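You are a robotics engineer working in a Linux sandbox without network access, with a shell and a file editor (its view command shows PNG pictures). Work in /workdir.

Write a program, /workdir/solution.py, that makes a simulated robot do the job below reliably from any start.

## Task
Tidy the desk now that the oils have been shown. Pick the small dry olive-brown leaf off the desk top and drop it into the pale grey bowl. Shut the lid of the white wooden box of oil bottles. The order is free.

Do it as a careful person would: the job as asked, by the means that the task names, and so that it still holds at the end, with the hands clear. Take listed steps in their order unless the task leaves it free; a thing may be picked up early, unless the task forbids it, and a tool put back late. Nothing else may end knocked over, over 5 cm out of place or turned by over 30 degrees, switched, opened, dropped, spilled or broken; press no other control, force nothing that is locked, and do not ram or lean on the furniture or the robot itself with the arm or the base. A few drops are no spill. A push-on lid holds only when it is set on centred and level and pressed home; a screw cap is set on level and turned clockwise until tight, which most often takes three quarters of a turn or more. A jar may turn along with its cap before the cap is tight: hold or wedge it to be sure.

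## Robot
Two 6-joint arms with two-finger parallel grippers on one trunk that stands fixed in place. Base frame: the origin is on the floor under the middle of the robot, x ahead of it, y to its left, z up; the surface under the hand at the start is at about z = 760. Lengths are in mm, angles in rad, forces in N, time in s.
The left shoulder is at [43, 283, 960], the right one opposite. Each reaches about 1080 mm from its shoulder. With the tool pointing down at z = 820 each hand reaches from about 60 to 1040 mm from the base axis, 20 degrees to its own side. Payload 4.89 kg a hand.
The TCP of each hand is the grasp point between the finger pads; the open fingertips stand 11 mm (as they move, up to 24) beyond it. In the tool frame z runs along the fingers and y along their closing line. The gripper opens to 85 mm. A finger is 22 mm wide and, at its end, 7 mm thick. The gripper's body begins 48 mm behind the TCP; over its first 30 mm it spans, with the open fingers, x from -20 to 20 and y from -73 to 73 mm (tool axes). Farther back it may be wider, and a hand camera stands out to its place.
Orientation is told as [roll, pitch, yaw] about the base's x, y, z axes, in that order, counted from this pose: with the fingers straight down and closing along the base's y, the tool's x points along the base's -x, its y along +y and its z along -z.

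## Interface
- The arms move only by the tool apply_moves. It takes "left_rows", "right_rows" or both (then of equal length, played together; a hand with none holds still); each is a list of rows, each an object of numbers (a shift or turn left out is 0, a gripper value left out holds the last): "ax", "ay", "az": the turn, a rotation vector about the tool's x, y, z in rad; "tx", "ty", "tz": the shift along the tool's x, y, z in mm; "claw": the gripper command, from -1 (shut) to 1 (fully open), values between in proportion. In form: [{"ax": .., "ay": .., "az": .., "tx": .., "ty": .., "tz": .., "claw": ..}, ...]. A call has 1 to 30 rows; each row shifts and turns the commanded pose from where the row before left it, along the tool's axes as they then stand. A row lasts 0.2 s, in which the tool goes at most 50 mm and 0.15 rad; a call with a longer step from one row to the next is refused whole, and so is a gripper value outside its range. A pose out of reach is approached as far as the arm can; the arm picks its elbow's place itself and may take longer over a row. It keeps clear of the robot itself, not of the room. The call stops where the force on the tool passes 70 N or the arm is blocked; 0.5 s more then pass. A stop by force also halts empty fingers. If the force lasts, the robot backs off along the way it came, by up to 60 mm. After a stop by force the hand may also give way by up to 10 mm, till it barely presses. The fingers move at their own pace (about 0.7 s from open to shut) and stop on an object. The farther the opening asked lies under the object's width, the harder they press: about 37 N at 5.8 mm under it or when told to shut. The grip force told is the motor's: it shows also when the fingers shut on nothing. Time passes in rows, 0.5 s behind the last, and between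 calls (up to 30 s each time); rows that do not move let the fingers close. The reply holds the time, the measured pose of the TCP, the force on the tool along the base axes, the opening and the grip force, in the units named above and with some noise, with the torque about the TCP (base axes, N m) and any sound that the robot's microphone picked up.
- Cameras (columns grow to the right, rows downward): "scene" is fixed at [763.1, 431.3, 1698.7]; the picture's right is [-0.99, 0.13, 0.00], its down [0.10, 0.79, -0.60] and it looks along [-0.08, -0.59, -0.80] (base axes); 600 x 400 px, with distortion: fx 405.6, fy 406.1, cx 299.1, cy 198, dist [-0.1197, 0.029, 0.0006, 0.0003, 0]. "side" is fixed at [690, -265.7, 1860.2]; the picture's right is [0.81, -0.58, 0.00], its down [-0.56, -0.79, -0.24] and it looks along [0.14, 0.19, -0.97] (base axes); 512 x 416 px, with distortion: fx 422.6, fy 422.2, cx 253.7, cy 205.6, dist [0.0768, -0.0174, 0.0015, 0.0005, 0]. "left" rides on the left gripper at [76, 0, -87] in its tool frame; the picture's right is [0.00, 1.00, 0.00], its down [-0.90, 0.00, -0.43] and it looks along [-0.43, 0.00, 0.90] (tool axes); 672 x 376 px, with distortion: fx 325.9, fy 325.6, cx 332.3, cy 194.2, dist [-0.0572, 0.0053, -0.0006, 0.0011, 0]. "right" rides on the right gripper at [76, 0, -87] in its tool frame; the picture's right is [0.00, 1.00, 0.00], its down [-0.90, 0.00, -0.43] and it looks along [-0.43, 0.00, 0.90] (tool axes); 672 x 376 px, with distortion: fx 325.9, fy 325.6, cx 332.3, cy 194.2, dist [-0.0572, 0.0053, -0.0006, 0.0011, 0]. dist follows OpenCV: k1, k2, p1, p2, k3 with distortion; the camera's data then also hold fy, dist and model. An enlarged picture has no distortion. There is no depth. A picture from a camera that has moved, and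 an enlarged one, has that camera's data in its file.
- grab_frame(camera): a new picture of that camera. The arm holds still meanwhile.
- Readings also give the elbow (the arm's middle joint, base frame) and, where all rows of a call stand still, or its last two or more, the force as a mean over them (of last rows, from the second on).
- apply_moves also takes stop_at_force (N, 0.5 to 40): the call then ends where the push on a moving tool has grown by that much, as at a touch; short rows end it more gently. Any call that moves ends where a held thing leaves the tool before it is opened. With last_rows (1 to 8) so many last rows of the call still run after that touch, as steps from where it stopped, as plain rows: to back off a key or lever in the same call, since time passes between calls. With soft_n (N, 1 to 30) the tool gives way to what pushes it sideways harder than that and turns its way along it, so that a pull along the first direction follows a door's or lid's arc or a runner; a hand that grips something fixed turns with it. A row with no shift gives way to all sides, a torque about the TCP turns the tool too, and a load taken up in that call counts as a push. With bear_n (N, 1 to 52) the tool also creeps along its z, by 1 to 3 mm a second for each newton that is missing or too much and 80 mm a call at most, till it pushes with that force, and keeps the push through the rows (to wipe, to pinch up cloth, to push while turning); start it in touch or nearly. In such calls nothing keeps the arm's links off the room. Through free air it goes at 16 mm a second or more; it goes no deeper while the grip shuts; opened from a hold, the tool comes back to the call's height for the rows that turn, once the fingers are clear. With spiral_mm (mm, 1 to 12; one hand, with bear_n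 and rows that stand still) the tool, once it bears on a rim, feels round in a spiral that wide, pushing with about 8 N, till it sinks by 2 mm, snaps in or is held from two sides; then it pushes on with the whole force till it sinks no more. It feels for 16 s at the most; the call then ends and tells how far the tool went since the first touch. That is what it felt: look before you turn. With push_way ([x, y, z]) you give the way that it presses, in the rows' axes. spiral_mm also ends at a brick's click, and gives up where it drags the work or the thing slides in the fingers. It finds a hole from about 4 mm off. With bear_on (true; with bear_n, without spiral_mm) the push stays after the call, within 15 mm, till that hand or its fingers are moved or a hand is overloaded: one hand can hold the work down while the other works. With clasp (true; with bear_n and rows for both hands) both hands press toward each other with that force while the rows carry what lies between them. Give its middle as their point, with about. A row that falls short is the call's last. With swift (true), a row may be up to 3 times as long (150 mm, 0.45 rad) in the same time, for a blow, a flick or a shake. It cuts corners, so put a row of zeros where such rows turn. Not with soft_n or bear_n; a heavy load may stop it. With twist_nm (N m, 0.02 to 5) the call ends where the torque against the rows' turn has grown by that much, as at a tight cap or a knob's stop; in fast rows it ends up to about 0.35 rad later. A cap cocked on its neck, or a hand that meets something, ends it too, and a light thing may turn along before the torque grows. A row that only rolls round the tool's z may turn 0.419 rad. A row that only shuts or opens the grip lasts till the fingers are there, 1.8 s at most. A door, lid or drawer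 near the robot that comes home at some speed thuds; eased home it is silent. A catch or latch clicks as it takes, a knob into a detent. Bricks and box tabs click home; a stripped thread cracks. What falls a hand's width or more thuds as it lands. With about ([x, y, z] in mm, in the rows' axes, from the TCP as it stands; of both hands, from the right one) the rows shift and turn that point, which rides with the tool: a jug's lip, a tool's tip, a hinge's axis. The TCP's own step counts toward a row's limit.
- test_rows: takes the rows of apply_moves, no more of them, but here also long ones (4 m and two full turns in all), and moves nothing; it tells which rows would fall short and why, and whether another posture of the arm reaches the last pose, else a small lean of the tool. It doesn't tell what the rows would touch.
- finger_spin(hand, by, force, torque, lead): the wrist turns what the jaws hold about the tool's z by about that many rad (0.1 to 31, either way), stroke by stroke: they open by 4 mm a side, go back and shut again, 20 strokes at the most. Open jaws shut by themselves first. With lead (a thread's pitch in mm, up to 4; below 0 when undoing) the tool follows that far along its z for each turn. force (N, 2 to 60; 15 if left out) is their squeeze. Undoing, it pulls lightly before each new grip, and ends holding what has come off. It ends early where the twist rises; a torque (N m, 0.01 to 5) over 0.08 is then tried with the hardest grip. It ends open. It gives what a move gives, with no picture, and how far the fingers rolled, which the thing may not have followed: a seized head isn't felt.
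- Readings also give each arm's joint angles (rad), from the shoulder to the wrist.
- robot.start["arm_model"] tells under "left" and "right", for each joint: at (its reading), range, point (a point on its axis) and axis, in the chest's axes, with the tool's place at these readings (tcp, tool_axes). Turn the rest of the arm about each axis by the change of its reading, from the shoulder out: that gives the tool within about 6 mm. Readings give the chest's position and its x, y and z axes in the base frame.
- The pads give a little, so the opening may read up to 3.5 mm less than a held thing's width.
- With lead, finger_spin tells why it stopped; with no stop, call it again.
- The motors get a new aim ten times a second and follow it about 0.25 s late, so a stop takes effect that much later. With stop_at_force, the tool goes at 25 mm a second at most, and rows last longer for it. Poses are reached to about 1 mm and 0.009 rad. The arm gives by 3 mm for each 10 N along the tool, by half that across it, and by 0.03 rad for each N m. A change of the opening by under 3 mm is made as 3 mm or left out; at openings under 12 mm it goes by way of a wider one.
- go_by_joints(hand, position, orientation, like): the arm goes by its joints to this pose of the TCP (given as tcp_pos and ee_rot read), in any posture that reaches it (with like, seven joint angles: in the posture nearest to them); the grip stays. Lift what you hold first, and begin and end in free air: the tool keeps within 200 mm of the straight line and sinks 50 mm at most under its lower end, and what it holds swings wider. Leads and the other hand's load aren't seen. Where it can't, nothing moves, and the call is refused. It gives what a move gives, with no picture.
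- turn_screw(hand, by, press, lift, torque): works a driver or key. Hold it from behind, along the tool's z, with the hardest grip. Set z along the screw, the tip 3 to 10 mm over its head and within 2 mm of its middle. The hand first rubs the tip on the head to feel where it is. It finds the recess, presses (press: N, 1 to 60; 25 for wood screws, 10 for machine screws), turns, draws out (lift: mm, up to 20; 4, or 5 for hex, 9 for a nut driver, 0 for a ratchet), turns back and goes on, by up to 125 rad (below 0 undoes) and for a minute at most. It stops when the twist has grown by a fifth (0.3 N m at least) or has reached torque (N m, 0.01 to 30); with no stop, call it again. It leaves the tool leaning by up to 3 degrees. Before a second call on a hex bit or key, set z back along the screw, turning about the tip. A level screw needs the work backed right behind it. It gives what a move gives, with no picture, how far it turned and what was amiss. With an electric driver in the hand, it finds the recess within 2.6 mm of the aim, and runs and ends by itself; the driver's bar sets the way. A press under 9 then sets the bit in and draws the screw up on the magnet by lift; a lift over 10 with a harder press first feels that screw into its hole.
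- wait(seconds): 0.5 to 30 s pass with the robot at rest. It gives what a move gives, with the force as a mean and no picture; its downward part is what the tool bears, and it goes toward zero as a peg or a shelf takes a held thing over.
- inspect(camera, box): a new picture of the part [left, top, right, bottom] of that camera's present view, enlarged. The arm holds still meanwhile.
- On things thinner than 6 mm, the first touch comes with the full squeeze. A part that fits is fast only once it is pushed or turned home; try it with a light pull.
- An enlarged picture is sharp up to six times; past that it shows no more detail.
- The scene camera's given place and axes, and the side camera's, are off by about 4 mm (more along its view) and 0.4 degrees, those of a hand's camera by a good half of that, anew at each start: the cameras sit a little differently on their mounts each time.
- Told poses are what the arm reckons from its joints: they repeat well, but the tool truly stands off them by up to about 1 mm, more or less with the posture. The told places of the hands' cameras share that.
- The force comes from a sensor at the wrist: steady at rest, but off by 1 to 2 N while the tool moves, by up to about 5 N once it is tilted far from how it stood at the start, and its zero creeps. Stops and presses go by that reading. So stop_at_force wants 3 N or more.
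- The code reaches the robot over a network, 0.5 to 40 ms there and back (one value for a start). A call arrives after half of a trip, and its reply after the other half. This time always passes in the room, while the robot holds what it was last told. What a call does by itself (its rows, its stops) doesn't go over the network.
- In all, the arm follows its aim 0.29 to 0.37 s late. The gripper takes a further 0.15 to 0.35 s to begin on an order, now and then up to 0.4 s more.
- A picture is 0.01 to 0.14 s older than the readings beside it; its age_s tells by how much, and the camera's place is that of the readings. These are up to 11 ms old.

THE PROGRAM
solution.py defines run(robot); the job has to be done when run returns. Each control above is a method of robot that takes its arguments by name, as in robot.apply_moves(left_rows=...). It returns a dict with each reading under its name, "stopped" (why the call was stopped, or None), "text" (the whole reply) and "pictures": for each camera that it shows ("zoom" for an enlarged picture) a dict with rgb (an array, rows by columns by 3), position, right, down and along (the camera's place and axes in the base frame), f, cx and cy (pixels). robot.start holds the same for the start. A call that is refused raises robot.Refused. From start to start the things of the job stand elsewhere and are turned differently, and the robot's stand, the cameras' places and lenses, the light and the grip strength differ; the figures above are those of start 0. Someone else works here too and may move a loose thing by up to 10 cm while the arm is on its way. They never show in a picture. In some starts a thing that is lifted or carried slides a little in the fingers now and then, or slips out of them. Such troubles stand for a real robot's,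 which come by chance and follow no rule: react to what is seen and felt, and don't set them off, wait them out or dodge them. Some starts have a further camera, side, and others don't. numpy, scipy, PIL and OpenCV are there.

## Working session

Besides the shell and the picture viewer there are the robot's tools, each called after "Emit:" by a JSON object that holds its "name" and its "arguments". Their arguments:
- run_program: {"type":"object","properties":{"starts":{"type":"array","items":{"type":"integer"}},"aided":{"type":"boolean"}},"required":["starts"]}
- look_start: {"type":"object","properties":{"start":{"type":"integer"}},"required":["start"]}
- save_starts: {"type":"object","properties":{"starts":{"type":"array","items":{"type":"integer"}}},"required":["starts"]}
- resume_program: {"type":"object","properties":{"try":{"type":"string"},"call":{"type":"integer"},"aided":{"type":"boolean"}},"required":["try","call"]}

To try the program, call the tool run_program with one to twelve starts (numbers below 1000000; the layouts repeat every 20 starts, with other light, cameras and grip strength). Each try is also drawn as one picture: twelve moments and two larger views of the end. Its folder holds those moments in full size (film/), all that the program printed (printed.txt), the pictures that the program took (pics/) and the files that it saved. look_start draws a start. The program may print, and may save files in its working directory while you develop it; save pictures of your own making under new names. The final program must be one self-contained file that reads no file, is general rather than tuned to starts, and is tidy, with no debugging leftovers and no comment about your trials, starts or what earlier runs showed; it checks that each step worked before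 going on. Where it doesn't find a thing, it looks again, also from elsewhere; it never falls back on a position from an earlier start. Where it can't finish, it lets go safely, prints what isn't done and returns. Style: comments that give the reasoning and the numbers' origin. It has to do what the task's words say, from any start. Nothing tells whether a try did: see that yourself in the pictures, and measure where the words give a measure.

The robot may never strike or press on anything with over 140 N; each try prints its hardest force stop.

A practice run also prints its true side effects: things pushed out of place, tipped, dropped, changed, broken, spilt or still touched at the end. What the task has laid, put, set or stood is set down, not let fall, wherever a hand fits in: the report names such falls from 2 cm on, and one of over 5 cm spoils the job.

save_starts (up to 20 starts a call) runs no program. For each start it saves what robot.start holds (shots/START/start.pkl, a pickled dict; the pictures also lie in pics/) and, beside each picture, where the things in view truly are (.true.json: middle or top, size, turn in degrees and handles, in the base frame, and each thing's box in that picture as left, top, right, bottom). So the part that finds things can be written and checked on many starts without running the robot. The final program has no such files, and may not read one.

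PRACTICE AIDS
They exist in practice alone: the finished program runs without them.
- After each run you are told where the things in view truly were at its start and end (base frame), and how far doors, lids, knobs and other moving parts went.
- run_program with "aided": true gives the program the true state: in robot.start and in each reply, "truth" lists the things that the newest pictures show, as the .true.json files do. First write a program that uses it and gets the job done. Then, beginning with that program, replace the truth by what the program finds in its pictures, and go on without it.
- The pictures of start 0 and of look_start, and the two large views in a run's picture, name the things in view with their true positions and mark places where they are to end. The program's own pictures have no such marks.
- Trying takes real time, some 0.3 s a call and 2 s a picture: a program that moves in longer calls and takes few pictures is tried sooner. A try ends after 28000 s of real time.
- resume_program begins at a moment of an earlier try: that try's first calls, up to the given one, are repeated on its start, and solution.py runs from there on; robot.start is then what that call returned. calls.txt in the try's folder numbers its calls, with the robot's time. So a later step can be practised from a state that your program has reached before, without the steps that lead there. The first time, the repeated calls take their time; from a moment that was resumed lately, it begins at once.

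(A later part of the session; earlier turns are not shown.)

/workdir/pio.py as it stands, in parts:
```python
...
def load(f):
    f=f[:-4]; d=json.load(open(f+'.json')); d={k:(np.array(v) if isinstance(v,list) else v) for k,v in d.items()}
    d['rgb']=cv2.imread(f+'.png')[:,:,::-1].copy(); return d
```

Emit:
{"name": "run_program", "arguments": {"starts": [206,220,221,234,235,237,226,233,207,204,208,209], "aided": true}}

```text
start 206: the program ran to its end; ended at 155 s after 98 calls; force stops 0; side effects: none; picture: runs/024_start206/film.png
truly, at the start (base frame, mm): dry leaf middle [621.0, -246.0, 762.0], turned -180.0 degrees; slop bowl middle [725.0, -163.0, 794.0], turned 157.0 degrees; oil box lid middle [850.0, 140.0, 883.0], turned to 86.1 degrees (shut 0.0, open 108.0); taro plant middle [715.0, 272.0, 957.0], turned -45.0 degrees; shaker lid middle [610.0, 187.0, 830.0], turned -35.0 degrees; fish food shaker middle [610.0, 187.0, 797.0], turned -35.0 degrees; fish bowl middle [735.0, 267.0, 839.0], turned -45.0 degrees
truly, at the end (base frame, mm): dry leaf middle [728.0, -164.0, 770.0], turned -161.0 degrees; slop bowl middle [727.0, -163.0, 794.0], turned 157.0 degrees; oil box lid middle [829.0, 71.0, 838.0], turned to -0.0 degrees (shut 0.0, open 108.0); bottle cap middle [851.0, 24.0, 816.0], turned -17.0 degrees; bottle cap middle [820.0, 35.0, 816.0], turned 10.0 degrees; bottle cap middle [788.0, 49.0, 816.0], turned 15.0 degrees; oil bottle middle [851.0, 24.0, 793.0], turned -17.0 degrees; oil bottle middle [820.0, 35.0, 793.0], turned 10.0 degrees; bottle cap middle [862.0, 61.0, 816.0], turned -4.0 degrees; bottle cap middle [828.0, 71.0, 816.0], turned -39.0 degrees; bottle cap middle [799.0, 79.0, 816.0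], turned 3.0 degrees; oil bottle middle [862.0, 61.0, 793.0], turned -4.0 degrees; oil bottle middle [828.0, 71.0, 793.0], turned -39.0 degrees; oil box middle [829.0, 71.0, 791.0], turned -17.0 degrees; ctrl key middle [1017.0, -121.0, 771.0], slid to -0.0 (shut 0.0, open 2.0); bottle cap middle [874.0, 96.0, 816.0], turned 27.0 degrees
truly, parts that move: oil box lid turns from 0 (shut) to 108 (open) degrees: 86.1 at the start, -0 to 86.1 on the way, -0 at the end; left desk drawer slides from 0 (shut) to 330 (open) mm: 0 at the start, 0 to 0 on the way, 0 at the end; ctrl key slides from 0 (shut) to 2 (open) mm: -0 at the start, -0 to -0 on the way, -0 at the end; fn key slides from 0 (shut) to 2 (open) mm: -0 at the start, -0 to -0 on the way, -0 at the end
box yaw -17 lid 87 err [-1. -3.] lid 1
grip at [ 619. -247.] hd -3 lean 15 askew 0 gap 20
tidy_leaf, attempt 1: the leaf is no longer in view
tidy_leaf, attempt 2: the leaf lay too near the bowl, which now stands aside
grip at [ 651. -203.] hd -21 lean 0 askew 0 gap 19
The lid is shut.
The leaf lies in the bowl.

start 220: the program ran to its end; ended at 79 s after 44 calls; force stops 0; side effects: none; picture: runs/024_start220/film.png
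truly, at the start (base frame, mm): dry leaf middle [655.0, -12.0, 762.0], turned -26.0 degrees; slop bowl middle [978.0, -418.0, 794.0], turned 45.0 degrees; oil box lid middle [850.0, 140.0, 883.0], turned to 86.1 degrees (shut 0.0, open 108.0); taro plant middle [715.0, 272.0, 957.0], turned -45.0 degrees; shaker lid middle [610.0, 187.0, 830.0], turned -35.0 degrees; fish food shaker middle [610.0, 187.0, 797.0], turned -35.0 degrees; fish bowl middle [735.0, 267.0, 839.0], turned -45.0 degrees; framed flower print middle [541.0, 677.0, 1097.0], turned -67.0 degrees; table lamp middle [923.0, 348.0, 1065.0], turned -45.0 degrees; bottle cap middle [809.0, 111.0, 816.0], turned 0.0 degrees; bottle cap middle [799.0, 79.0, 816.0], turned 3.0 degrees; table easel middle [562.0, 686.0, 1065.0], turned -67.0 degrees; bottle cap middle [788.0, 49.0, 816.0], turned 15.0 degrees; bottle cap middle [841.0, 106.0, 816.0], turned 19.0 degrees; oil bottle middle [799.0, 79.0, 793.0], turned 3.0 degrees; bottle cap middle [828.0, 71.0, 816.0], turned -39.0 degrees
truly, at the end (base frame, mm): dry leaf middle [983.0, -419.0, 770.0], turned 0.0 degrees; slop bowl middle [978.0, -418.0, 794.0], turned 45.0 degrees; oil box lid middle [829.0, 71.0, 838.0], turned to -0.0 degrees (shut 0.0, open 108.0); middle desk drawer middle [994.0, -410.0, 666.0], slid to 0.0 (shut 0.0, open 330.0); menu key middle [1160.0, -269.0, 771.0], slid to -0.0 (shut 0.0, open 2.0); space key middle [1106.0, -213.0, 771.0], slid to -0.0 (shut 0.0, open 2.0); left key middle [1178.0, -288.0, 771.0], slid to -0.0 (shut 0.0, open 2.0); right key middle [1194.0, -304.0, 771.0], slid to -0.0 (shut 0.0, open 2.0); comma key middle [1154.0, -234.0, 771.0], slid to -0.0 (shut 0.0, open 2.0); letter m key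 middle [1141.0, -221.0, 771.0], slid to -0.0 (shut 0.0, open 2.0); dot key middle [1168.0, -248.0, 771.0], slid to -0.0 (shut 0.0, open 2.0); letter n key middle [1128.0, -207.0, 771.0], slid to -0.0 (shut 0.0, open 2.0); question key middle [1181.0, -262.0, 771.0], slid to -0.0 (shut 0.0, open 2.0); letter b key middle [1115.0, -193.0, 771.0], slid to -0.0 (shut 0.0, open 2.0); alt key middle [1053.0, -158.0, 771.0], slid to -0.0 (shut 0.0, open 2.0); home key middle [1202.0, -283.0, 771.0], slid to -0.0 (shut 0.0, open 2.0)
truly, parts that move: oil box lid turns from 0 (shut) to 108 (open) degrees: 86.1 at the start, -0 to 86.1 on the way, -0 at the end; left desk drawer slides from 0 (shut) to 330 (open) mm: 0 at the start, 0 to 0 on the way, 0 at the end; middle desk drawer slides from 0 (shut) to 330 (open) mm: 0 at the start, 0 to 0 on the way, 0 at the end; menu key slides from 0 (shut) to 2 (open) mm: -0 at the start, -0 to -0 on the way, -0 at the end; left key slides from 0 (shut) to 2 (open) mm: -0 at the start, -0 to -0 on the way, -0 at the end; space key slides from 0 (shut) to 2 (open) mm: -0 at the start, -0 to -0 on the way, -0 at the end; right key slides from 0 (shut) to 2 (open) mm: -0 at the start, -0 to -0 on the way, -0 at the end; comma key slides from 0 (shut) to 2 (open) mm: -0 at the start, -0 to -0 on the way, -0 at the end
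box yaw -18 lid 85 err [ 2. -2.] lid -1
grip at [656. -14.] hd -31 lean 0 askew 0 gap 50
The lid is shut.
The leaf lies in the bowl.

start 221: the program ran to its end; ended at 67 s after 40 calls; force stops 0; side effects: none; picture: runs/024_start221/film.png
truly, at the start (base frame, mm): dry leaf middle [981.0, -185.0, 762.0], turned 10.0 degrees; slop bowl middle [803.0, -208.0, 794.0], turned 107.0 degrees; oil box lid middle [921.0, 140.0, 883.0], turned to 86.1 degrees (shut 0.0, open 108.0); taro plant middle [786.0, 272.0, 957.0], turned -45.0 degrees; shaker lid middle [680.0, 187.0, 830.0], turned -35.0 degrees; fish food shaker middle [680.0, 187.0, 797.0], turned -35.0 degrees; fish bowl middle [806.0, 267.0, 839.0], turned -45.0 degrees; framed flower print middle [611.0, 677.0, 1097.0], turned -67.0 degrees; bottle cap middle [880.0, 111.0, 816.0], turned 0.0 degrees; bottle cap middle [869.0, 79.0, 816.0], turned 3.0 degrees
truly, at the end (base frame, mm): dry leaf middle [794.0, -212.0, 770.0], turned 16.0 degrees; slop bowl middle [803.0, -208.0, 794.0], turned 107.0 degrees; oil box lid middle [900.0, 71.0, 838.0], turned to -0.0 degrees (shut 0.0, open 108.0); bottle cap middle [891.0, 35.0, 816.0], turned 10.0 degrees; bottle cap middle [922.0, 24.0, 816.0], turned -17.0 degrees; bottle cap middle [859.0, 49.0, 816.0], turned 15.0 degrees; oil bottle middle [891.0, 35.0, 793.0], turned 10.0 degrees; oil bottle middle [922.0, 24.0, 793.0], turned -17.0 degrees; bottle cap middle [899.0, 71.0, 816.0], turned -39.0 degrees; bottle cap middle [869.0, 79.0, 816.0], turned 3.0 degrees; bottle cap middle [932.0, 61.0, 816.0], turned -4.0 degrees; left desk drawer middle [722.0, -67.0, 666.0], slid to 0.0 (shut 0.0, open 330.0); oil bottle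 middle [899.0, 71.0, 793.0], turned -39.0 degrees; oil box middle [900.0, 71.0, 791.0], turned -17.0 degrees; oil bottle middle [932.0, 61.0, 793.0], turned -4.0 degrees; ctrl key middle [1088.0, -121.0, 771.0], slid to -0.0 (shut 0.0, open 2.0)
truly, parts that move: oil box lid turns from 0 (shut) to 108 (open) degrees: 86.1 at the start, -0 to 86.1 on the way, -0 at the end; ctrl key slides from 0 (shut) to 2 (open) mm: -0 at the start, -0 to -0 on the way, -0 at the end; fn key slides from 0 (shut) to 2 (open) mm: -0 at the start, -0 to -0 on the way, -0 at the end; alt key slides from 0 (shut) to 2 (open) mm: -0 at the start, -0 to -0 on the way, -0 at the end; shift key slides from 0 (shut) to 2 (open) mm: -0 at the start, -0 to -0 on the way, -0 at the end; letter z key slides from 0 (shut) to 2 (open) mm: -0 at the start, -0 to -0 on the way, -0 at the end; caps key slides from 0 (shut) to 2 (open) mm: -0 at the start, -0 to -0 on the way, -0 at the end; letter x key slides from 0 (shut) to 2 (open) mm: -0 at the start, -0 to -0 on the way, -0 at the end
box yaw -17 lid 85 err [-5. -2.] lid -1
grip at [ 977. -186.] hd 6 lean 15 askew 0 gap 10
The lid is shut.
The leaf lies in the bowl.

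start 234: the program ran to its end; ended at 73 s after 40 calls; force stops 0; side effects: none; picture: runs/024_start234/film.png
truly, at the start (base frame, mm): dry leaf middle [894.0, 4.0, 762.0], turned -9.0 degrees; slop bowl middle [750.0, -151.0, 794.0], turned 100.0 degrees; oil box lid middle [850.0, 210.0, 883.0], turned to 86.1 degrees (shut 0.0, open 108.0); taro plant middle [715.0, 342.0, 957.0], turned -45.0 degrees; shaker lid middle [610.0, 258.0, 830.0], turned -35.0 degrees; fish bowl middle [735.0, 338.0, 839.0], turned -45.0 degrees; fish food shaker middle [610.0, 258.0, 797.0], turned -35.0 degrees; table easel middle [562.0, 757.0, 1065.0], turned -67.0 degrees; table lamp middle [923.0, 418.0, 1065.0], turned -45.0 degrees
truly, at the end (base frame, mm): dry leaf middle [746.0, -152.0, 770.0], turned -69.0 degrees; slop bowl middle [750.0, -151.0, 794.0], turned 100.0 degrees; oil box lid middle [829.0, 142.0, 838.0], turned to -0.0 degrees (shut 0.0, open 108.0); bottle cap middle [851.0, 94.0, 816.0], turned -17.0 degrees; bottle cap middle [820.0, 105.0, 816.0], turned 10.0 degrees; bottle cap middle [788.0, 119.0, 816.0], turned 15.0 degrees; bottle cap middle [828.0, 141.0, 816.0], turned -39.0 degrees; bottle cap middle [862.0, 131.0, 816.0], turned -4.0 degrees; bottle cap middle [799.0, 150.0, 816.0], turned 3.0 degrees; ctrl key middle [1017.0, -50.0, 771.0], slid to -0.0 (shut 0.0, open 2.0); oil bottle middle [828.0, 141.0, 793.0], turned -39.0 degrees; oil box middle [829.0, 142.0, 791.0], turned -17.0 degrees; fn key middle [1036.0, -70.0, 771.0], slid to -0.0 (shut 0.0, open 2.0); taro plant middle [715.0, 342.0, 957.0], turned -45.0 degrees; shift key middle [1038.0, -43.0, 771.0], slid to -0.0 (shut 0.0, open 2.0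); alt key middle [1053.0, -87.0, 771.0], slid to -0.0 (shut 0.0, open 2.0)
truly, parts that move: oil box lid turns from 0 (shut) to 108 (open) degrees: 86.1 at the start, -0 to 86.1 on the way, -0 at the end; ctrl key slides from 0 (shut) to 2 (open) mm: -0 at the start, -0 to -0 on the way, -0 at the end; shift key slides from 0 (shut) to 2 (open) mm: -0 at the start, -0 to -0 on the way, -0 at the end; fn key slides from 0 (shut) to 2 (open) mm: -0 at the start, -0 to -0 on the way, -0 at the end; caps key slides from 0 (shut) to 2 (open) mm: -0 at the start, -0 to -0 on the way, -0 at the end; tab key slides from 0 (shut) to 2 (open) mm: -0 at the start, -0 to -0 on the way, -0 at the end; alt key slides from 0 (shut) to 2 (open) mm: -0 at the start, -0 to -0 on the way, -0 at the end; letter z key slides from 0 (shut) to 2 (open) mm: -0 at the start, -0 to -0 on the way, -0 at the end
box yaw -17 lid 87 err [-2.  2.] lid 1
grip at [894.   7.] hd 81 lean 15 askew -90 gap 37
The lid is shut.
The leaf lies in the bowl.

start 235: the program ran to its end; ended at 96 s after 55 calls; force stops 0; side effects: none; picture: runs/024_start235/film.png
truly, at the start (base frame, mm): dry leaf middle [890.0, -30.0, 762.0], turned 146.0 degrees; slop bowl middle [842.0, -298.0, 794.0], turned -71.0 degrees; oil box lid middle [886.0, 175.0, 883.0], turned to 86.1 degrees (shut 0.0, open 108.0); taro plant middle [751.0, 307.0, 957.0], turned -45.0 degrees; shaker lid middle [645.0, 223.0, 830.0], turned -35.0 degrees; fish bowl middle [771.0, 303.0, 839.0], turned -45.0 degrees; fish food shaker middle [645.0, 223.0, 797.0], turned -35.0 degrees; table lamp middle [958.0, 383.0, 1065.0], turned -45.0 degrees; table easel middle [598.0, 721.0, 1065.0], turned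 -67.0 degrees; bottle cap middle [845.0, 146.0, 816.0], turned 0.0 degrees; bottle cap middle [834.0, 115.0, 816.0], turned 3.0 degrees; bottle cap middle [824.0, 84.0, 816.0], turned 15.0 degrees; bottle cap middle [877.0, 141.0, 816.0], turned 19.0 degrees; bottle cap middle [863.0, 106.0, 816.0], turned -39.0 degrees; oil bottle middle [877.0, 141.0, 793.0], turned 19.0 degrees
truly, at the end (base frame, mm): dry leaf middle [832.0, -297.0, 770.0], turned 97.0 degrees; slop bowl middle [842.0, -298.0, 794.0], turned -71.0 degrees; oil box lid middle [865.0, 106.0, 838.0], turned to -0.0 degrees (shut 0.0, open 108.0); ctrl key middle [1052.0, -86.0, 771.0], slid to -0.0 (shut 0.0, open 2.0); fn key middle [1071.0, -105.0, 771.0], slid to -0.0 (shut 0.0, open 2.0); alt key middle [1088.0, -123.0, 771.0], slid to -0.0 (shut 0.0, open 2.0); shift key middle [1074.0, -79.0, 771.0], slid to -0.0 (shut 0.0, open 2.0); letter z key middle [1097.0, -103.0, 771.0], slid to -0.0 (shut 0.0, open 2.0); space key middle [1141.0, -177.0, 771.0], slid to -0.0 (shut 0.0, open 2.0); letter x key middle [1111.0, -117.0, 771.0], slid to -0.0 (shut 0.0, open 2.0); letter c key middle [1124.0, -130.0, 771.0], slid to -0.0 (shut 0.0, open 2.0); letter v key middle [1137.0, -144.0, 771.0], slid to -0.0 (shut 0.0, open 2.0); letter b key middle [1150.0, -158.0, 771.0], slid to -0.0 (shut 0.0, open 2.0); caps key middle [1085.0, -61.0, 771.0], slid to -0.0 (shut 0.0, open 2.0); letter a key middle [1105.0, -82.0, 771.0], slid to -0.0 (shut 0.0, open 2.0); bottle cap middle [887.0, 59.0, 816.0], turned -17.0 degrees
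truly, parts that move: oil box lid turns from 0 (shut) to 108 (open) degrees: 86.1 at the start, -0 to 86.1 on the way, -0 at the end; ctrl key slides from 0 (shut) to 2 (open) mm: -0 at the start, -0 to -0 on the way, -0 at the end; fn key slides from 0 (shut) to 2 (open) mm: -0 at the start, -0 to -0 on the way, -0 at the end; alt key slides from 0 (shut) to 2 (open) mm: -0 at the start, -0 to -0 on the way, -0 at the end; shift key slides from 0 (shut) to 2 (open) mm: -0 at the start, -0 to -0 on the way, -0 at the end; letter z key slides from 0 (shut) to 2 (open) mm: -0 at the start, -0 to -0 on the way, -0 at the end; space key slides from 0 (shut) to 2 (open) mm: -0 at the start, -0 to -0 on the way, -0 at the end; letter x key slides from 0 (shut) to 2 (open) mm: -0 at the start, -0 to -0 on the way, -0 at the end
box yaw -17 lid 87 err [1. 3.] lid 1
grip at [892. -28.] hd 49 lean 20 askew -90 gap 29
tidy_leaf, attempt 1: the leaf is no longer in view
grip at [892. -27.] hd 48 lean 25 askew -90 gap 29
The lid is shut.
The leaf lies in the bowl.

start 237: the program ran to its end; ended at 104 s after 59 calls; force stops 0; side effects: none; picture: runs/024_start237/film.png
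truly, at the start (base frame, mm): dry leaf middle [919.0, -125.0, 762.0], turned -168.0 degrees; slop bowl middle [993.0, -461.0, 794.0], turned -69.0 degrees; oil box lid middle [850.0, 140.0, 883.0], turned to 86.1 degrees (shut 0.0, open 108.0); taro plant middle [715.0, 272.0, 957.0], turned -45.0 degrees; shaker lid middle [610.0, 187.0, 830.0], turned -35.0 degrees; fish food shaker middle [610.0, 187.0, 797.0], turned -35.0 degrees; fish bowl middle [735.0, 267.0, 839.0], turned -45.0 degrees; bottle cap middle [799.0, 79.0, 816.0], turned 3.0 degrees; bottle cap middle [788.0, 49.0, 816.0], turned 15.0 degrees; bottle cap middle [809.0, 111.0, 816.0], turned 0.0 degrees; bottle cap middle [828.0, 71.0, 816.0], turned -39.0 degrees; bottle cap middle [820.0, 35.0, 816.0], turned 10.0 degrees; bottle cap middle [841.0, 106.0, 816.0], turned 19.0 degrees; oil bottle middle [828.0, 71.0, 793.0], turned -39.0 degrees; oil box middle [829.0, 71.0, 791.0], turned -17.0 degrees; oil bottle middle [820.0, 35.0, 793.0], turned 10.0 degrees
truly, at the end (base frame, mm): dry leaf middle [987.0, -460.0, 770.0], turned 179.0 degrees; slop bowl middle [993.0, -461.0, 794.0], turned -69.0 degrees; oil box lid middle [829.0, 71.0, 838.0], turned to -0.0 degrees (shut 0.0, open 108.0); middle desk drawer middle [994.0, -410.0, 666.0], slid to 0.0 (shut 0.0, open 330.0); menu key middle [1160.0, -269.0, 771.0], slid to -0.0 (shut 0.0, open 2.0); left key middle [1178.0, -288.0, 771.0], slid to -0.0 (shut 0.0, open 2.0); right key middle [1194.0, -304.0, 771.0], slid to -0.0 (shut 0.0, open 2.0); space key middle [1106.0, -213.0, 771.0], slid to -0.0 (shut 0.0, open 2.0); question key middle [1181.0, -262.0, 771.0], slid to -0.0 (shut 0.0, open 2.0); dot key middle [1168.0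, -248.0, 771.0], slid to -0.0 (shut 0.0, open 2.0); home key middle [1202.0, -283.0, 771.0], slid to -0.0 (shut 0.0, open 2.0); comma key middle [1154.0, -234.0, 771.0], slid to -0.0 (shut 0.0, open 2.0); letter m key middle [1141.0, -221.0, 771.0], slid to -0.0 (shut 0.0, open 2.0); letter n key middle [1128.0, -207.0, 771.0], slid to -0.0 (shut 0.0, open 2.0); letter b key middle [1115.0, -193.0, 771.0], slid to -0.0 (shut 0.0, open 2.0); taro plant middle [715.0, 272.0, 957.0], turned -45.0 degrees
truly, parts that move: oil box lid turns from 0 (shut) to 108 (open) degrees: 86.1 at the start, -0 to 86.1 on the way, -0 at the end; ctrl key slides from 0 (shut) to 2 (open) mm: -0 at the start, -0 to -0 on the way, -0 at the end; fn key slides from 0 (shut) to 2 (open) mm: -0 at the start, -0 to -0 on the way, -0 at the end; shift key slides from 0 (shut) to 2 (open) mm: -0 at the start, -0 to -0 on the way, -0 at the end; caps key slides from 0 (shut) to 2 (open) mm: -0 at the start, -0 to -0 on the way, -0 at the end; alt key slides from 0 (shut) to 2 (open) mm: -0 at the start, -0 to -0 on the way, -0 at the end; letter z key slides from 0 (shut) to 2 (open) mm: -0 at the start, -0 to -0 on the way, -0 at the end; tab key slides from 0 (shut) to 2 (open) mm: -0 at the start, -0 to -0 on the way, -0 at the end
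box yaw -17 lid 85 err [-0.  0.] lid -1
grip at [ 917. -126.] hd 11 lean 15 askew 0 gap 64
tidy_leaf, attempt 1: the leaf is no longer in view
grip at [ 988. -188.] hd -9 lean 40 askew 0 gap 109
The lid is shut.
The leaf lies in the bowl.

start 226: the program ran to its end; ended at 66 s after 40 calls; force stops 0; side effects: none; picture: runs/024_start226/film.png
truly, at the start (base frame, mm): dry leaf middle [621.0, -246.0, 762.0], turned -180.0 degrees; slop bowl middle [725.0, -163.0, 794.0], turned 157.0 degrees; oil box lid middle [850.0, 140.0, 883.0], turned to 86.1 degrees (shut 0.0, open 108.0); taro plant middle [715.0, 272.0, 957.0], turned -45.0 degrees; shaker lid middle [610.0, 187.0, 830.0], turned -35.0 degrees; fish food shaker middle [610.0, 187.0, 797.0], turned -35.0 degrees; fish bowl middle [735.0, 267.0, 839.0], turned -45.0 degrees; framed flower print middle [541.0, 677.0, 1097.0], turned -67.0 degrees
truly, at the end (base frame, mm): dry leaf middle [716.0, -168.0, 770.0], turned -173.0 degrees; slop bowl middle [725.0, -163.0, 794.0], turned 157.0 degrees; oil box lid middle [829.0, 71.0, 838.0], turned to -0.0 degrees (shut 0.0, open 108.0); bottle cap middle [820.0, 35.0, 816.0], turned 10.0 degrees; bottle cap middle [788.0, 49.0, 816.0], turned 15.0 degrees; bottle cap middle [851.0, 24.0, 816.0], turned -17.0 degrees; oil bottle middle [820.0, 35.0, 793.0], turned 10.0 degrees; bottle cap middle [799.0, 79.0, 816.0], turned 3.0 degrees; bottle cap middle [828.0, 71.0, 816.0], turned -39.0 degrees; bottle cap middle [862.0, 61.0, 816.0], turned -4.0 degrees; oil box middle [829.0, 71.0, 791.0], turned -17.0 degrees; oil bottle middle [862.0, 61.0, 793.0], turned -4.0 degrees; bottle cap middle [809.0, 111.0, 816.0],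 turned 0.0 degrees; left desk drawer middle [652.0, -67.0, 666.0], slid to 0.0 (shut 0.0, open 330.0); bottle cap middle [841.0, 106.0, 816.0], turned 19.0 degrees; bottle cap middle [874.0, 96.0, 816.0], turned 27.0 degrees
truly, parts that move: oil box lid turns from 0 (shut) to 108 (open) degrees: 86.1 at the start, -0 to 86.1 on the way, -0 at the end; left desk drawer slides from 0 (shut) to 330 (open) mm: 0 at the start, 0 to 0 on the way, 0 at the end
box yaw -17 lid 85 err [1. 0.] lid -1
grip at [ 621. -247.] hd -3 lean 20 askew 0 gap 24
The lid is shut.
The leaf lies in the bowl.

start 233: the program ran to its end; ended at 75 s after 40 calls; force stops 0; side effects: none; picture: runs/024_start233/film.png
truly, at the start (base frame, mm): dry leaf middle [736.0, 43.0, 762.0], turned 96.0 degrees; slop bowl middle [768.0, -168.0, 794.0], turned 149.0 degrees; oil box lid middle [886.0, 175.0, 883.0], turned to 86.1 degrees (shut 0.0, open 108.0); taro plant middle [751.0, 307.0, 957.0], turned -45.0 degrees; fish bowl middle [771.0, 303.0, 839.0], turned -45.0 degrees; shaker lid middle [645.0, 223.0, 830.0], turned -35.0 degrees; framed flower print middle [576.0, 712.0, 1097.0], turned -67.0 degrees; table easel middle [598.0, 721.0, 1065.0], turned -67.0 degrees; table lamp middle [958.0, 383.0, 1065.0], turned -45.0 degrees; fish food shaker middle [645.0, 223.0, 797.0], turned -35.0 degrees; bottle cap middle [845.0, 146.0, 816.0], turned 0.0 degrees; bottle cap middle [834.0, 115.0, 816.0], turned 3.0 degrees
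truly, at the end (base frame, mm): dry leaf middle [766.0, -171.0, 770.0], turned 105.0 degrees; slop bowl middle [768.0, -168.0, 794.0], turned 149.0 degrees; oil box lid middle [865.0, 106.0, 838.0], turned to -0.0 degrees (shut 0.0, open 108.0); bottle cap middle [855.0, 70.0, 816.0], turned 10.0 degrees; bottle cap middle [887.0, 59.0, 816.0], turned -17.0 degrees; bottle cap middle [824.0, 84.0, 816.0], turned 15.0 degrees; oil bottle middle [855.0, 70.0, 793.0], turned 10.0 degrees; oil bottle middle [887.0, 59.0, 793.0], turned -17.0 degrees; bottle cap middle [863.0, 106.0, 816.0], turned -39.0 degrees; bottle cap middle [834.0, 115.0, 816.0], turned 3.0 degrees; bottle cap middle [897.0, 96.0, 816.0], turned -4.0 degrees; left desk drawer middle [687.0, -32.0, 666.0], slid to 0.0 (shut 0.0, open 330.0); oil bottle middle [863.0, 106.0, 793.0], turned -39.0 degrees; oil box middle [865.0, 106.0, 791.0], turned -17.0 degrees; oil bottle middle [897.0, 96.0, 793.0], turned -4.0 degrees; ctrl key middle [1052.0, -86.0, 771.0], slid to -0.0 (shut 0.0, open 2.0)
truly, parts that move: oil box lid turns from 0 (shut) to 108 (open) degrees: 86.1 at the start, -0 to 86.1 on the way, -0 at the end; left desk drawer slides from 0 (shut) to 330 (open) mm: 0 at the start, 0 to 0 on the way, 0 at the end; ctrl key slides from 0 (shut) to 2 (open) mm: -0 at the start, -0 to -0 on the way, -0 at the end
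box yaw -17 lid 87 err [-1. -1.] lid 1
grip at [736.  43.] hd 3 lean 0 askew -90 gap 26
The lid is shut.
The leaf lies in the bowl.

start 207: the program ran to its end; ended at 68 s after 40 calls; force stops 0; side effects: none; picture: runs/024_start207/film.png
truly, at the start (base frame, mm): dry leaf middle [676.0, 69.0, 762.0], turned 47.0 degrees; slop bowl middle [669.0, -124.0, 794.0], turned 88.0 degrees; oil box lid middle [815.0, 175.0, 883.0], turned to 86.2 degrees (shut 0.0, open 108.0); taro plant middle [680.0, 307.0, 957.0], turned -45.0 degrees; shaker lid middle [574.0, 223.0, 830.0], turned -35.0 degrees; fish bowl middle [700.0, 303.0, 839.0], turned -45.0 degrees; fish food shaker middle [574.0, 223.0, 797.0], turned -35.0 degrees; bottle cap middle [774.0, 146.0, 816.0], turned 0.0 degrees; bottle cap middle [763.0, 115.0, 816.0], turned 3.0 degrees; table lamp middle [887.0, 383.0, 1065.0], turned -45.0 degrees; bottle cap middle [753.0, 84.0, 816.0], turned 15.0 degrees; bottle cap middle [806.0, 141.0, 816.0], turned 19.0 degrees; oil bottle middle [774.0, 146.0, 793.0], turned 0.0 degrees; bottle cap middle [793.0, 106.0, 816.0], turned -39.0 degrees; oil bottle middle [763.0, 115.0, 793.0], turned 3.0 degrees; oil bottle middle [753.0, 84.0, 793.0], turned 15.0 degrees
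truly, at the end (base frame, mm): dry leaf middle [667.0, -125.0, 770.0], turned 27.0 degrees; slop bowl middle [669.0, -124.0, 794.0], turned 88.0 degrees; oil box lid middle [794.0, 106.0, 838.0], turned to -0.0 degrees (shut 0.0, open 108.0); bottle cap middle [753.0, 84.0, 816.0], turned 15.0 degrees; bottle cap middle [785.0, 70.0, 816.0], turned 10.0 degrees; bottle cap middle [816.0, 59.0, 816.0], turned -17.0 degrees; bottle cap middle [763.0, 115.0, 816.0], turned 3.0 degrees; bottle cap middle [793.0, 106.0, 816.0], turned -39.0 degrees; bottle cap middle [826.0, 96.0, 816.0], turned -4.0 degrees; oil bottle middle [763.0, 115.0, 793.0], turned 3.0 degrees; oil bottle middle [793.0, 106.0, 793.0], turned -39.0 degrees; oil box middle [794.0, 106.0, 791.0], turned -17.0 degrees; left desk drawer middle [616.0, -32.0, 666.0], slid to 0.0 (shut 0.0, open 330.0); oil bottle middle [826.0, 96.0, 793.0], turned -4.0 degrees; bottle cap middle [774.0, 146.0, 816.0], turned 0.0 degrees; taro plant middle [680.0, 307.0, 957.0], turned -45.0 degrees
truly, parts that move: oil box lid turns from 0 (shut) to 108 (open) degrees: 86.2 at the start, -0 to 86.2 on the way, -0 at the end; left desk drawer slides from 0 (shut) to 330 (open) mm: 0 at the start, 0 to 0 on the way, 0 at the end
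box yaw -17 lid 87 err [-2.  1.] lid 1
grip at [676.  71.] hd 43 lean 0 askew 0 gap 10
The lid is shut.
The leaf lies in the bowl.

start 204: the program ran to its end; ended at 69 s after 40 calls; force stops 0; side effects: none; picture: runs/024_start204/film.png
truly, at the start (base frame, mm): dry leaf middle [762.0, -273.0, 762.0], turned 42.0 degrees; slop bowl middle [870.0, -165.0, 794.0], turned -139.0 degrees; oil box lid middle [850.0, 210.0, 883.0], turned to 86.1 degrees (shut 0.0, open 108.0); taro plant middle [715.0, 342.0, 957.0], turned -45.0 degrees; shaker lid middle [610.0, 258.0, 830.0], turned -35.0 degrees; fish food shaker middle [610.0, 258.0, 797.0], turned -35.0 degrees; fish bowl middle [735.0, 338.0, 839.0], turned -45.0 degrees; bottle cap middle [788.0, 119.0, 816.0], turned 15.0 degrees; bottle cap middle [799.0, 150.0, 816.0], turned 3.0 degrees; bottle cap middle [809.0, 181.0, 816.0], turned 0.0 degrees; oil bottle middle [788.0, 119.0, 793.0], turned 15.0 degrees; oil bottle middle [799.0, 150.0, 793.0], turned 3.0 degrees; bottle cap middle [828.0, 141.0, 816.0], turned -39.0 degrees; oil bottle middle [809.0, 181.0, 793.0], turned 0.0 degrees; bottle cap middle [820.0, 105.0, 816.0], turned 10.0 degrees; bottle cap middle [841.0, 176.0, 816.0], turned 19.0 degrees
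truly, at the end (base frame, mm): dry leaf middle [870.0, -164.0, 770.0], turned 20.0 degrees; slop bowl middle [870.0, -165.0, 794.0], turned -139.0 degrees; oil box lid middle [829.0, 142.0, 838.0], turned to -0.0 degrees (shut 0.0, open 108.0); ctrl key middle [1017.0, -50.0, 771.0], slid to -0.0 (shut 0.0, open 2.0); fn key middle [1036.0, -70.0, 771.0], slid to -0.0 (shut 0.0, open 2.0); alt key middle [1053.0, -87.0, 771.0], slid to -0.0 (shut 0.0, open 2.0); shift key middle [1038.0, -43.0, 771.0], slid to -0.0 (shut 0.0, open 2.0); letter z key middle [1062.0, -68.0, 771.0], slid to -0.0 (shut 0.0, open 2.0); letter x key middle [1075.0, -81.0, 771.0], slid to -0.0 (shut 0.0, open 2.0); caps key middle [1049.0, -26.0, 771.0], slid to -0.0 (shut 0.0, open 2.0); bottle cap middle [851.0, 94.0, 816.0], turned -17.0 degrees; letter c key middle [1088.0, -95.0, 771.0], slid to -0.0 (shut 0.0, open 2.0); letter a key middle [1070.0, -47.0, 771.0], slid to -0.0 (shut 0.0, open 2.0); letter s key middle [1083.0, -61.0, 771.0], slid to -0.0 (shut 0.0, open 2.0); space key middle [1106.0, -142.0, 771.0], slid to -0.0 (shut 0.0, open 2.0); letter v key middle [1102.0, -109.0, 771.0], slid to -0.0 (shut 0.0, open 2.0)
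truly, parts that move: oil box lid turns from 0 (shut) to 108 (open) degrees: 86.1 at the start, -0 to 86.1 on the way, -0 at the end; middle desk drawer slides from 0 (shut) to 330 (open) mm: 0 at the start, 0 to 0 on the way, 0 at the end; ctrl key slides from 0 (shut) to 2 (open) mm: -0 at the start, -0 to -0 on the way, -0 at the end; fn key slides from 0 (shut) to 2 (open) mm: -0 at the start, -0 to -0 on the way, -0 at the end; alt key slides from 0 (shut) to 2 (open) mm: -0 at the start, -0 to -0 on the way, -0 at the end; left desk drawer slides from 0 (shut) to 330 (open) mm: 0 at the start, 0 to 0 on the way, 0 at the end; shift key slides from 0 (shut) to 2 (open) mm: -0 at the start, -0 to -0 on the way, -0 at the end; letter z key slides from 0 (shut) to 2 (open) mm: -0 at the start, -0 to -0 on the way, -0 at the end
box yaw -17 lid 85 err [-4. -0.] lid -1
grip at [ 758. -272.] hd 41 lean 0 askew 0 gap 47
The lid is shut.
The leaf lies in the bowl.

start 208: the program ran to its end; ended at 89 s after 55 calls; force stops 0; side effects: none; picture: runs/024_start208/film.png
truly, at the start (base frame, mm): dry leaf middle [817.0, -78.0, 762.0], turned -89.0 degrees; slop bowl middle [680.0, -208.0, 794.0], turned 53.0 degrees; oil box lid middle [850.0, 140.0, 883.0], turned to 86.1 degrees (shut 0.0, open 108.0); taro plant middle [715.0, 272.0, 957.0], turned -45.0 degrees; shaker lid middle [609.0, 188.0, 830.0], turned -35.0 degrees; fish bowl middle [735.0, 268.0, 839.0], turned -45.0 degrees; fish food shaker middle [609.0, 188.0, 797.0], turned -35.0 degrees; bottle cap middle [809.0, 111.0, 816.0], turned 0.0 degrees; bottle cap middle [799.0, 80.0, 816.0], turned 3.0 degrees; table lamp middle [923.0, 348.0, 1065.0], turned -45.0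 degrees; bottle cap middle [788.0, 49.0, 816.0], turned 15.0 degrees; bottle cap middle [841.0, 106.0, 816.0], turned 19.0 degrees; bottle cap middle [828.0, 71.0, 816.0], turned -39.0 degrees; oil bottle middle [809.0, 111.0, 793.0], turned 0.0 degrees; oil bottle middle [799.0, 80.0, 793.0], turned 3.0 degrees; bottle cap middle [820.0, 35.0, 816.0], turned 10.0 degrees
truly, at the end (base frame, mm): dry leaf middle [670.0, -213.0, 770.0], turned -161.0 degrees; slop bowl middle [680.0, -208.0, 794.0], turned 53.0 degrees; oil box lid middle [829.0, 71.0, 838.0], turned to -0.0 degrees (shut 0.0, open 108.0); bottle cap middle [788.0, 49.0, 816.0], turned 15.0 degrees; bottle cap middle [820.0, 35.0, 816.0], turned 10.0 degrees; bottle cap middle [851.0, 24.0, 816.0], turned -17.0 degrees; oil bottle middle [788.0, 49.0, 793.0], turned 15.0 degrees; oil bottle middle [820.0, 35.0, 793.0], turned 10.0 degrees; oil bottle middle [851.0, 24.0, 793.0], turned -17.0 degrees; bottle cap middle [799.0, 80.0, 816.0], turned 3.0 degrees; bottle cap middle [828.0, 71.0, 816.0], turned -39.0 degrees; bottle cap middle [862.0, 61.0, 816.0], turned -4.0 degrees; oil bottle middle [828.0, 71.0, 793.0], turned -39.0 degrees; taro plant middle [715.0, 272.0, 957.0], turned -45.0 degrees; oil box middle [829.0, 71.0, 791.0], turned -17.0 degrees; oil bottle middle [862.0, 61.0, 793.0], turned -4.0 degrees
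truly, parts that move: oil box lid turns from 0 (shut) to 108 (open) degrees: 86.1 at the start, -0 to 86.1 on the way, -0 at the end
box yaw -17 lid 85 err [4. 2.] lid -1
grip at [819. -80.] hd 88 lean 0 askew -0 gap 37
tidy_leaf, attempt 1: the leaf is no longer in view
grip at [753.  -9.] hd 81 lean 20 askew 0 gap 16
The lid is shut.
The leaf lies in the bowl.

start 209: the program ran to its end; ended at 143 s after 83 calls; force stops 0; side effects: none; picture: runs/024_start209/film.png
truly, at the start (base frame, mm): dry leaf middle [776.0, -197.0, 762.0], turned -173.0 degrees; slop bowl middle [913.0, -155.0, 794.0], turned 150.0 degrees; oil box lid middle [886.0, 175.0, 883.0], turned to 86.1 degrees (shut 0.0, open 108.0); taro plant middle [751.0, 307.0, 957.0], turned -45.0 degrees; shaker lid middle [645.0, 223.0, 830.0], turned -35.0 degrees; fish food shaker middle [645.0, 223.0, 797.0], turned -35.0 degrees; fish bowl middle [771.0, 303.0, 839.0], turned -45.0 degrees; bottle cap middle [824.0, 84.0, 816.0], turned 15.0 degrees; bottle cap middle [834.0, 115.0, 816.0], turned 3.0 degrees; bottle cap middle [845.0, 146.0, 816.0], turned 0.0 degrees
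truly, at the end (base frame, mm): dry leaf middle [896.0, -164.0, 770.0], turned 107.0 degrees; slop bowl middle [913.0, -155.0, 794.0], turned 150.0 degrees; oil box lid middle [865.0, 106.0, 838.0], turned to -0.0 degrees (shut 0.0, open 108.0); ctrl key middle [1052.0, -86.0, 771.0], slid to -0.0 (shut 0.0, open 2.0); fn key middle [1071.0, -105.0, 771.0], slid to -0.0 (shut 0.0, open 2.0); bottle cap middle [887.0, 59.0, 816.0], turned -17.0 degrees; alt key middle [1088.0, -123.0, 771.0], slid to -0.0 (shut 0.0, open 2.0); shift key middle [1074.0, -79.0, 771.0], slid to -0.0 (shut 0.0, open 2.0); bottle cap middle [855.0, 70.0, 816.0], turned 10.0 degrees; letter z key middle [1097.0, -103.0, 771.0], slid to -0.0 (shut 0.0, open 2.0); oil bottle middle [887.0, 59.0, 793.0], turned -17.0 degrees; caps key middle [1085.0, -61.0, 771.0], slid to -0.0 (shut 0.0, open 2.0); letter x key middle [1111.0, -117.0, 771.0], slid to -0.0 (shut 0.0, open 2.0); letter a key middle [1105.0, -82.0, 771.0], slid to -0.0 (shut 0.0, open 2.0); letter c key middle [1124.0, -130.0, 771.0], slid to -0.0 (shut 0.0, open 2.0); oil bottle middle [855.0, 70.0, 793.0], turned 10.0 degrees
truly, parts that move: oil box lid turns from 0 (shut) to 108 (open) degrees: 86.1 at the start, -0 to 86.1 on the way, -0 at the end; left desk drawer slides from 0 (shut) to 330 (open) mm: 0 at the start, 0 to 0 on the way, 0 at the end; ctrl key slides from 0 (shut) to 2 (open) mm: -0 at the start, -0 to -0 on the way, -0 at the end; fn key slides from 0 (shut) to 2 (open) mm: -0 at the start, -0 to -0 on the way, -0 at the end; shift key slides from 0 (shut) to 2 (open) mm: -0 at the start, -0 to -0 on the way, -0 at the end; alt key slides from 0 (shut) to 2 (open) mm: -0 at the start, -0 to -0 on the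 way, -0 at the end; letter z key slides from 0 (shut) to 2 (open) mm: -0 at the start, -0 to -0 on the way, -0 at the end; caps key slides from 0 (shut) to 2 (open) mm: -0 at the start, -0 to -0 on the way, -0 at the end
box yaw -17 lid 87 err [-0. -4.] lid 1
grip at [ 774. -198.] hd 4 lean 0 askew 0 gap 45
   at [ 854. -172.  890.] t 56.6 w 0.4
tidy_leaf, attempt 1: the hand was stopped: stopped in row 4 (right hand): the held thing left the tool; the commanded pose is now the measured one
grip at [ 839. -243.] hd 80 lean 30 askew -90 gap 22
tidy_leaf, attempt 2: the fingers shut on nothing
grip at [ 831. -214.] hd 41 lean 25 askew -90 gap 21
The lid is shut.
The leaf lies in the bowl.
```

```bash
cd /workdir && ls runs/024_start235 runs/024_start235/pics | head -60; cat runs/024_start235/trace.txt | cut -c1-150 | sed -n 8,26p; python3 -c "
import json
for i,l in enumerate(json.load(open('runs/024_start235/log.json'))): print(i,l['tag'],round(l['width']),[round(x) for x in l['tcp']])"; cat ev.py | head -50; cat mont.py
```

```text
runs/024_start235:
calls.txt
film
film.png
log.json
pics
printed.txt
solution.py
trace.txt

runs/024_start235/pics:
000_left.json
000_left.png
000_right.json
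000_right.png
000_scene.json
000_scene.png
000_side.json
000_side.png
003_scene.json
003_scene.png
005_right.json
005_right.png
008_right.json
008_right.png
016_right.json
016_right.png
020_right.json
020_right.png
022_right.json
022_right.png
026_right.json
026_right.png
029_right.json
029_right.png
034_right.json
034_right.png
036_right.json
036_right.png
039_right.json
039_right.png
041_right.json
041_right.png
045_right.json
045_right.png
047_right.json
047_right.png
059_right.json
059_right.png
062_right.json
062_right.png
069_right.json
069_right.png
  26.6 shut_lid                     tcp [823.7  63.6 920. ] hd 33 ln 45 low 135.3 w 0.0 g 24 F [0.6, 0.4, 2.5]  
  28.6 looks_at                     tcp [ 810.3   43.  1096.7] hd 51 ln 20 low 310.4 w 0.0 g 24 F [-0.2, 0.6, 0.8]  
  29.6 _set_fingers/open_to/grip/tidy_leaf tcp [ 810.7   42.6 1097.1] hd 51 ln 20 low 310.8 w 0.0 g 23 F [0.2, 0.5, 1.1]  
  32.9 looks_at                     tcp [ 701.9 -387.  1142. ] hd 3 ln 0 low 357.9 w 0.0 g 23 F [0.5, 0.4, 0.2]  
  37.0 looks_at                     tcp [876.5 -34.8 918.4] hd 25 ln 5 low 133.6 w 0.0 g 22 F [0.7, 0.2, 0.2]  
  39.0 _set_fingers/open_to/hover/pick tcp [876.6 -35.1 918. ] hd 25 ln 5 low 133.2 w 46.4 g 0 F [0.0, 0.3, 0.3]  
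  40.7 hover                        tcp [868.9 -55.6 891.4] hd 50 ln 20 low 105.1 w 46.4 g 0 F [0.5, 0.1, 1.1]  
  45.0 pick                         tcp [886.  -31.5 810.6] hd 49 ln 20 low 24.3 w 46.4 g 0 F [-0.3, -0.1, 1.7]  
  47.2 rise                         tcp [867.2 -53.8 891.3] hd 49 ln 20 low 105.0 w 46.4 g 0 F [0.1, -0.1, 1.4]  
  48.7 _set_fingers/open_to/grip/tidy_leaf tcp [867.3 -53.6 891.3] hd 49 ln 20 low 105.0 w 0.0 g 23 F [0.2, 0.2, 0.8]  
  51.0 looks_at                     tcp [ 848.2 -296.3  960.1] hd 9 ln -0 low 176.1 w 0.0 g 23 F [0.1, 0.5, 0.5]  
  53.1 looks_at                     tcp [ 846.  -292.8  960.4] hd 49 ln -0 low 176.4 w 0.0 g 24 F [0.5, 0.2, 0.4]  
  56.4 looks_at                     tcp [ 847.9 -301.1  960.2] hd -31 ln -0 low 176.2 w 0.0 g 23 F [0.0, -0.1, 0.4]  
  59.1 looks_at                     tcp [875.3 -33.3 919.6] hd 25 ln 5 low 134.7 w 0.0 g 23 F [-0.1, -0.4, 0.5]  
  61.3 _set_fingers/open_to/hover/pick tcp [875.3 -33.5 919.5] hd 25 ln 5 low 134.6 w 45.5 g 0 F [-0.3, -0.5, 0.5]  
  63.0 hover                        tcp [858.6 -63.1 892.2] hd 48 ln 25 low 105.8 w 45.5 g 0 F [0.3, 0.7, 1.8]  
  67.6 pick                         tcp [884.4 -35.4 810.9] hd 48 ln 25 low 24.5 w 45.5 g 0 F [-0.1, 0.6, 1.8]  
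  69.3 pick                         tcp [891.4 -26.5 795.3] hd 48 ln 25 low 8.9 w 45.5 g 0 F [0.2, 0.1, 1.7]  
  71.4 pick/tidy_leaf               tcp [891.5 -26.4 784.2] hd 48 ln 25 low -2.2 w 46.1 g 0 F [0.4, 0.8, 2.5] stopped in row 8 (right hand): the force
0 measure_box 0 [831, 1, 1089]
1 measure_box 0 [807, 38, 1097]
2 shut_lid 0 [810, 43, 1097]
3 survey 0 [702, -387, 1142]
4 leaf_close_up 0 [876, -35, 918]
5 hover 46 [869, -56, 891]
6 pick 46 [886, -32, 811]
7 leaf_is_in_bowl 0 [848, -296, 960]
8 leaf_is_in_bowl 0 [846, -293, 960]
9 leaf_is_in_bowl 0 [848, -301, 960]
10 leaf_close_up 0 [875, -33, 920]
11 hover 46 [859, -63, 892]
12 pick 46 [884, -35, 811]
13 drop 24 [844, -299, 889]
14 drop 24 [843, -296, 809]
15 leaf_is_in_bowl 0 [850, -294, 960]
import sys,glob,json,time
src=''.join(open('/workdir/src/'+f).read() for f in('a_head.py','b_see.py','c_arm.py','d_main.py')); exec(src)
from pio import load; from tools_truth import truth,start
def tbox(l):
    yaw=np.arctan2(-l['axis'][1],-l['axis'][0]); return Box(at_height(np.array(l['pivot'])+60*level(yaw-np.pi/2),760),yaw,deg(l['now']))
def items(pat,tags=None):
    for run in sorted(glob.glob('runs/'+pat)):
        try: L=json.load(open(run+'/log.json'))
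        except Exception: continue
        F=[f for f in sorted(glob.glob(run+'/pics/*.png')) if '/000_' not in f]
        if not run.startswith('runs/008'): F=[f for f in F if f.endswith('right.png')]
        for l,f in zip(L,F):
            if tags and l['tag'] not in tags: continue
            v=View(load(f),Pose(np.array(l['tcp']),l['heading'],l['lean']),l['width']) if f.endswith('right.png') else View(load(f))
            yield f[5:].replace('/pics','')[:-4]+' '+l['tag'],v,l
def starts(cams=('scene','side','right')):
    for i in list(range(20))+list(range(200,240)):
        s=start(i); T=truth(i)
        for c in cams:
            if c not in s['pictures']: continue
            p=s['pictures'][c]
            yield f'{i} {c}',(View(p,Pose(np.array(s['right_tcp_pos']),0,0),85) if c=='right' else View(p)),T
def vis(v,P): return bool(v.sample(v.rgb,np.array(P,float).reshape(1,-1,3))[1].all())
def drawbox(v,b,im,col=(0,255,0)):
    for q in v.pixels(box_edges(b,v.position)[0]): cv2.circle(im,(int(q[0]),int(q[1])),1,col,-1)
import sys,glob,cv2,numpy as np
def mont(files,out,cols=3,w=672,h=378):
    ims=[]
    for f in files:
        im=cv2.imread(f); s=min(w/im.shape[1],h/im.shape[0]); im=cv2.resize(im,None,fx=s,fy=s,interpolation=cv2.INTER_AREA if s<1 else cv2.INTER_CUBIC)
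        c=np.zeros((h,w,3),np.uint8); c[:im.shape[0],:im.shape[1]]=im[:h,:w]
        cv2.putText(c,'/'.join(f.split('/')[-3:]).replace('/pics','')[:-4],(3,14),0,0.5,(255,255,0),1); ims.append(c)
    while len(ims)%cols: ims.append(np.zeros_like(ims[0]))
    cv2.imwrite(out,np.vstack([np.hstack(ims[k:k+cols]) for k in range(0,len(ims),cols)]))
if __name__=='__main__':
    cols=int(sys.argv[1]); w=int(sys.argv[2]); mont(sys.argv[3:],'v/m.png',cols,w,w*9//16)
```

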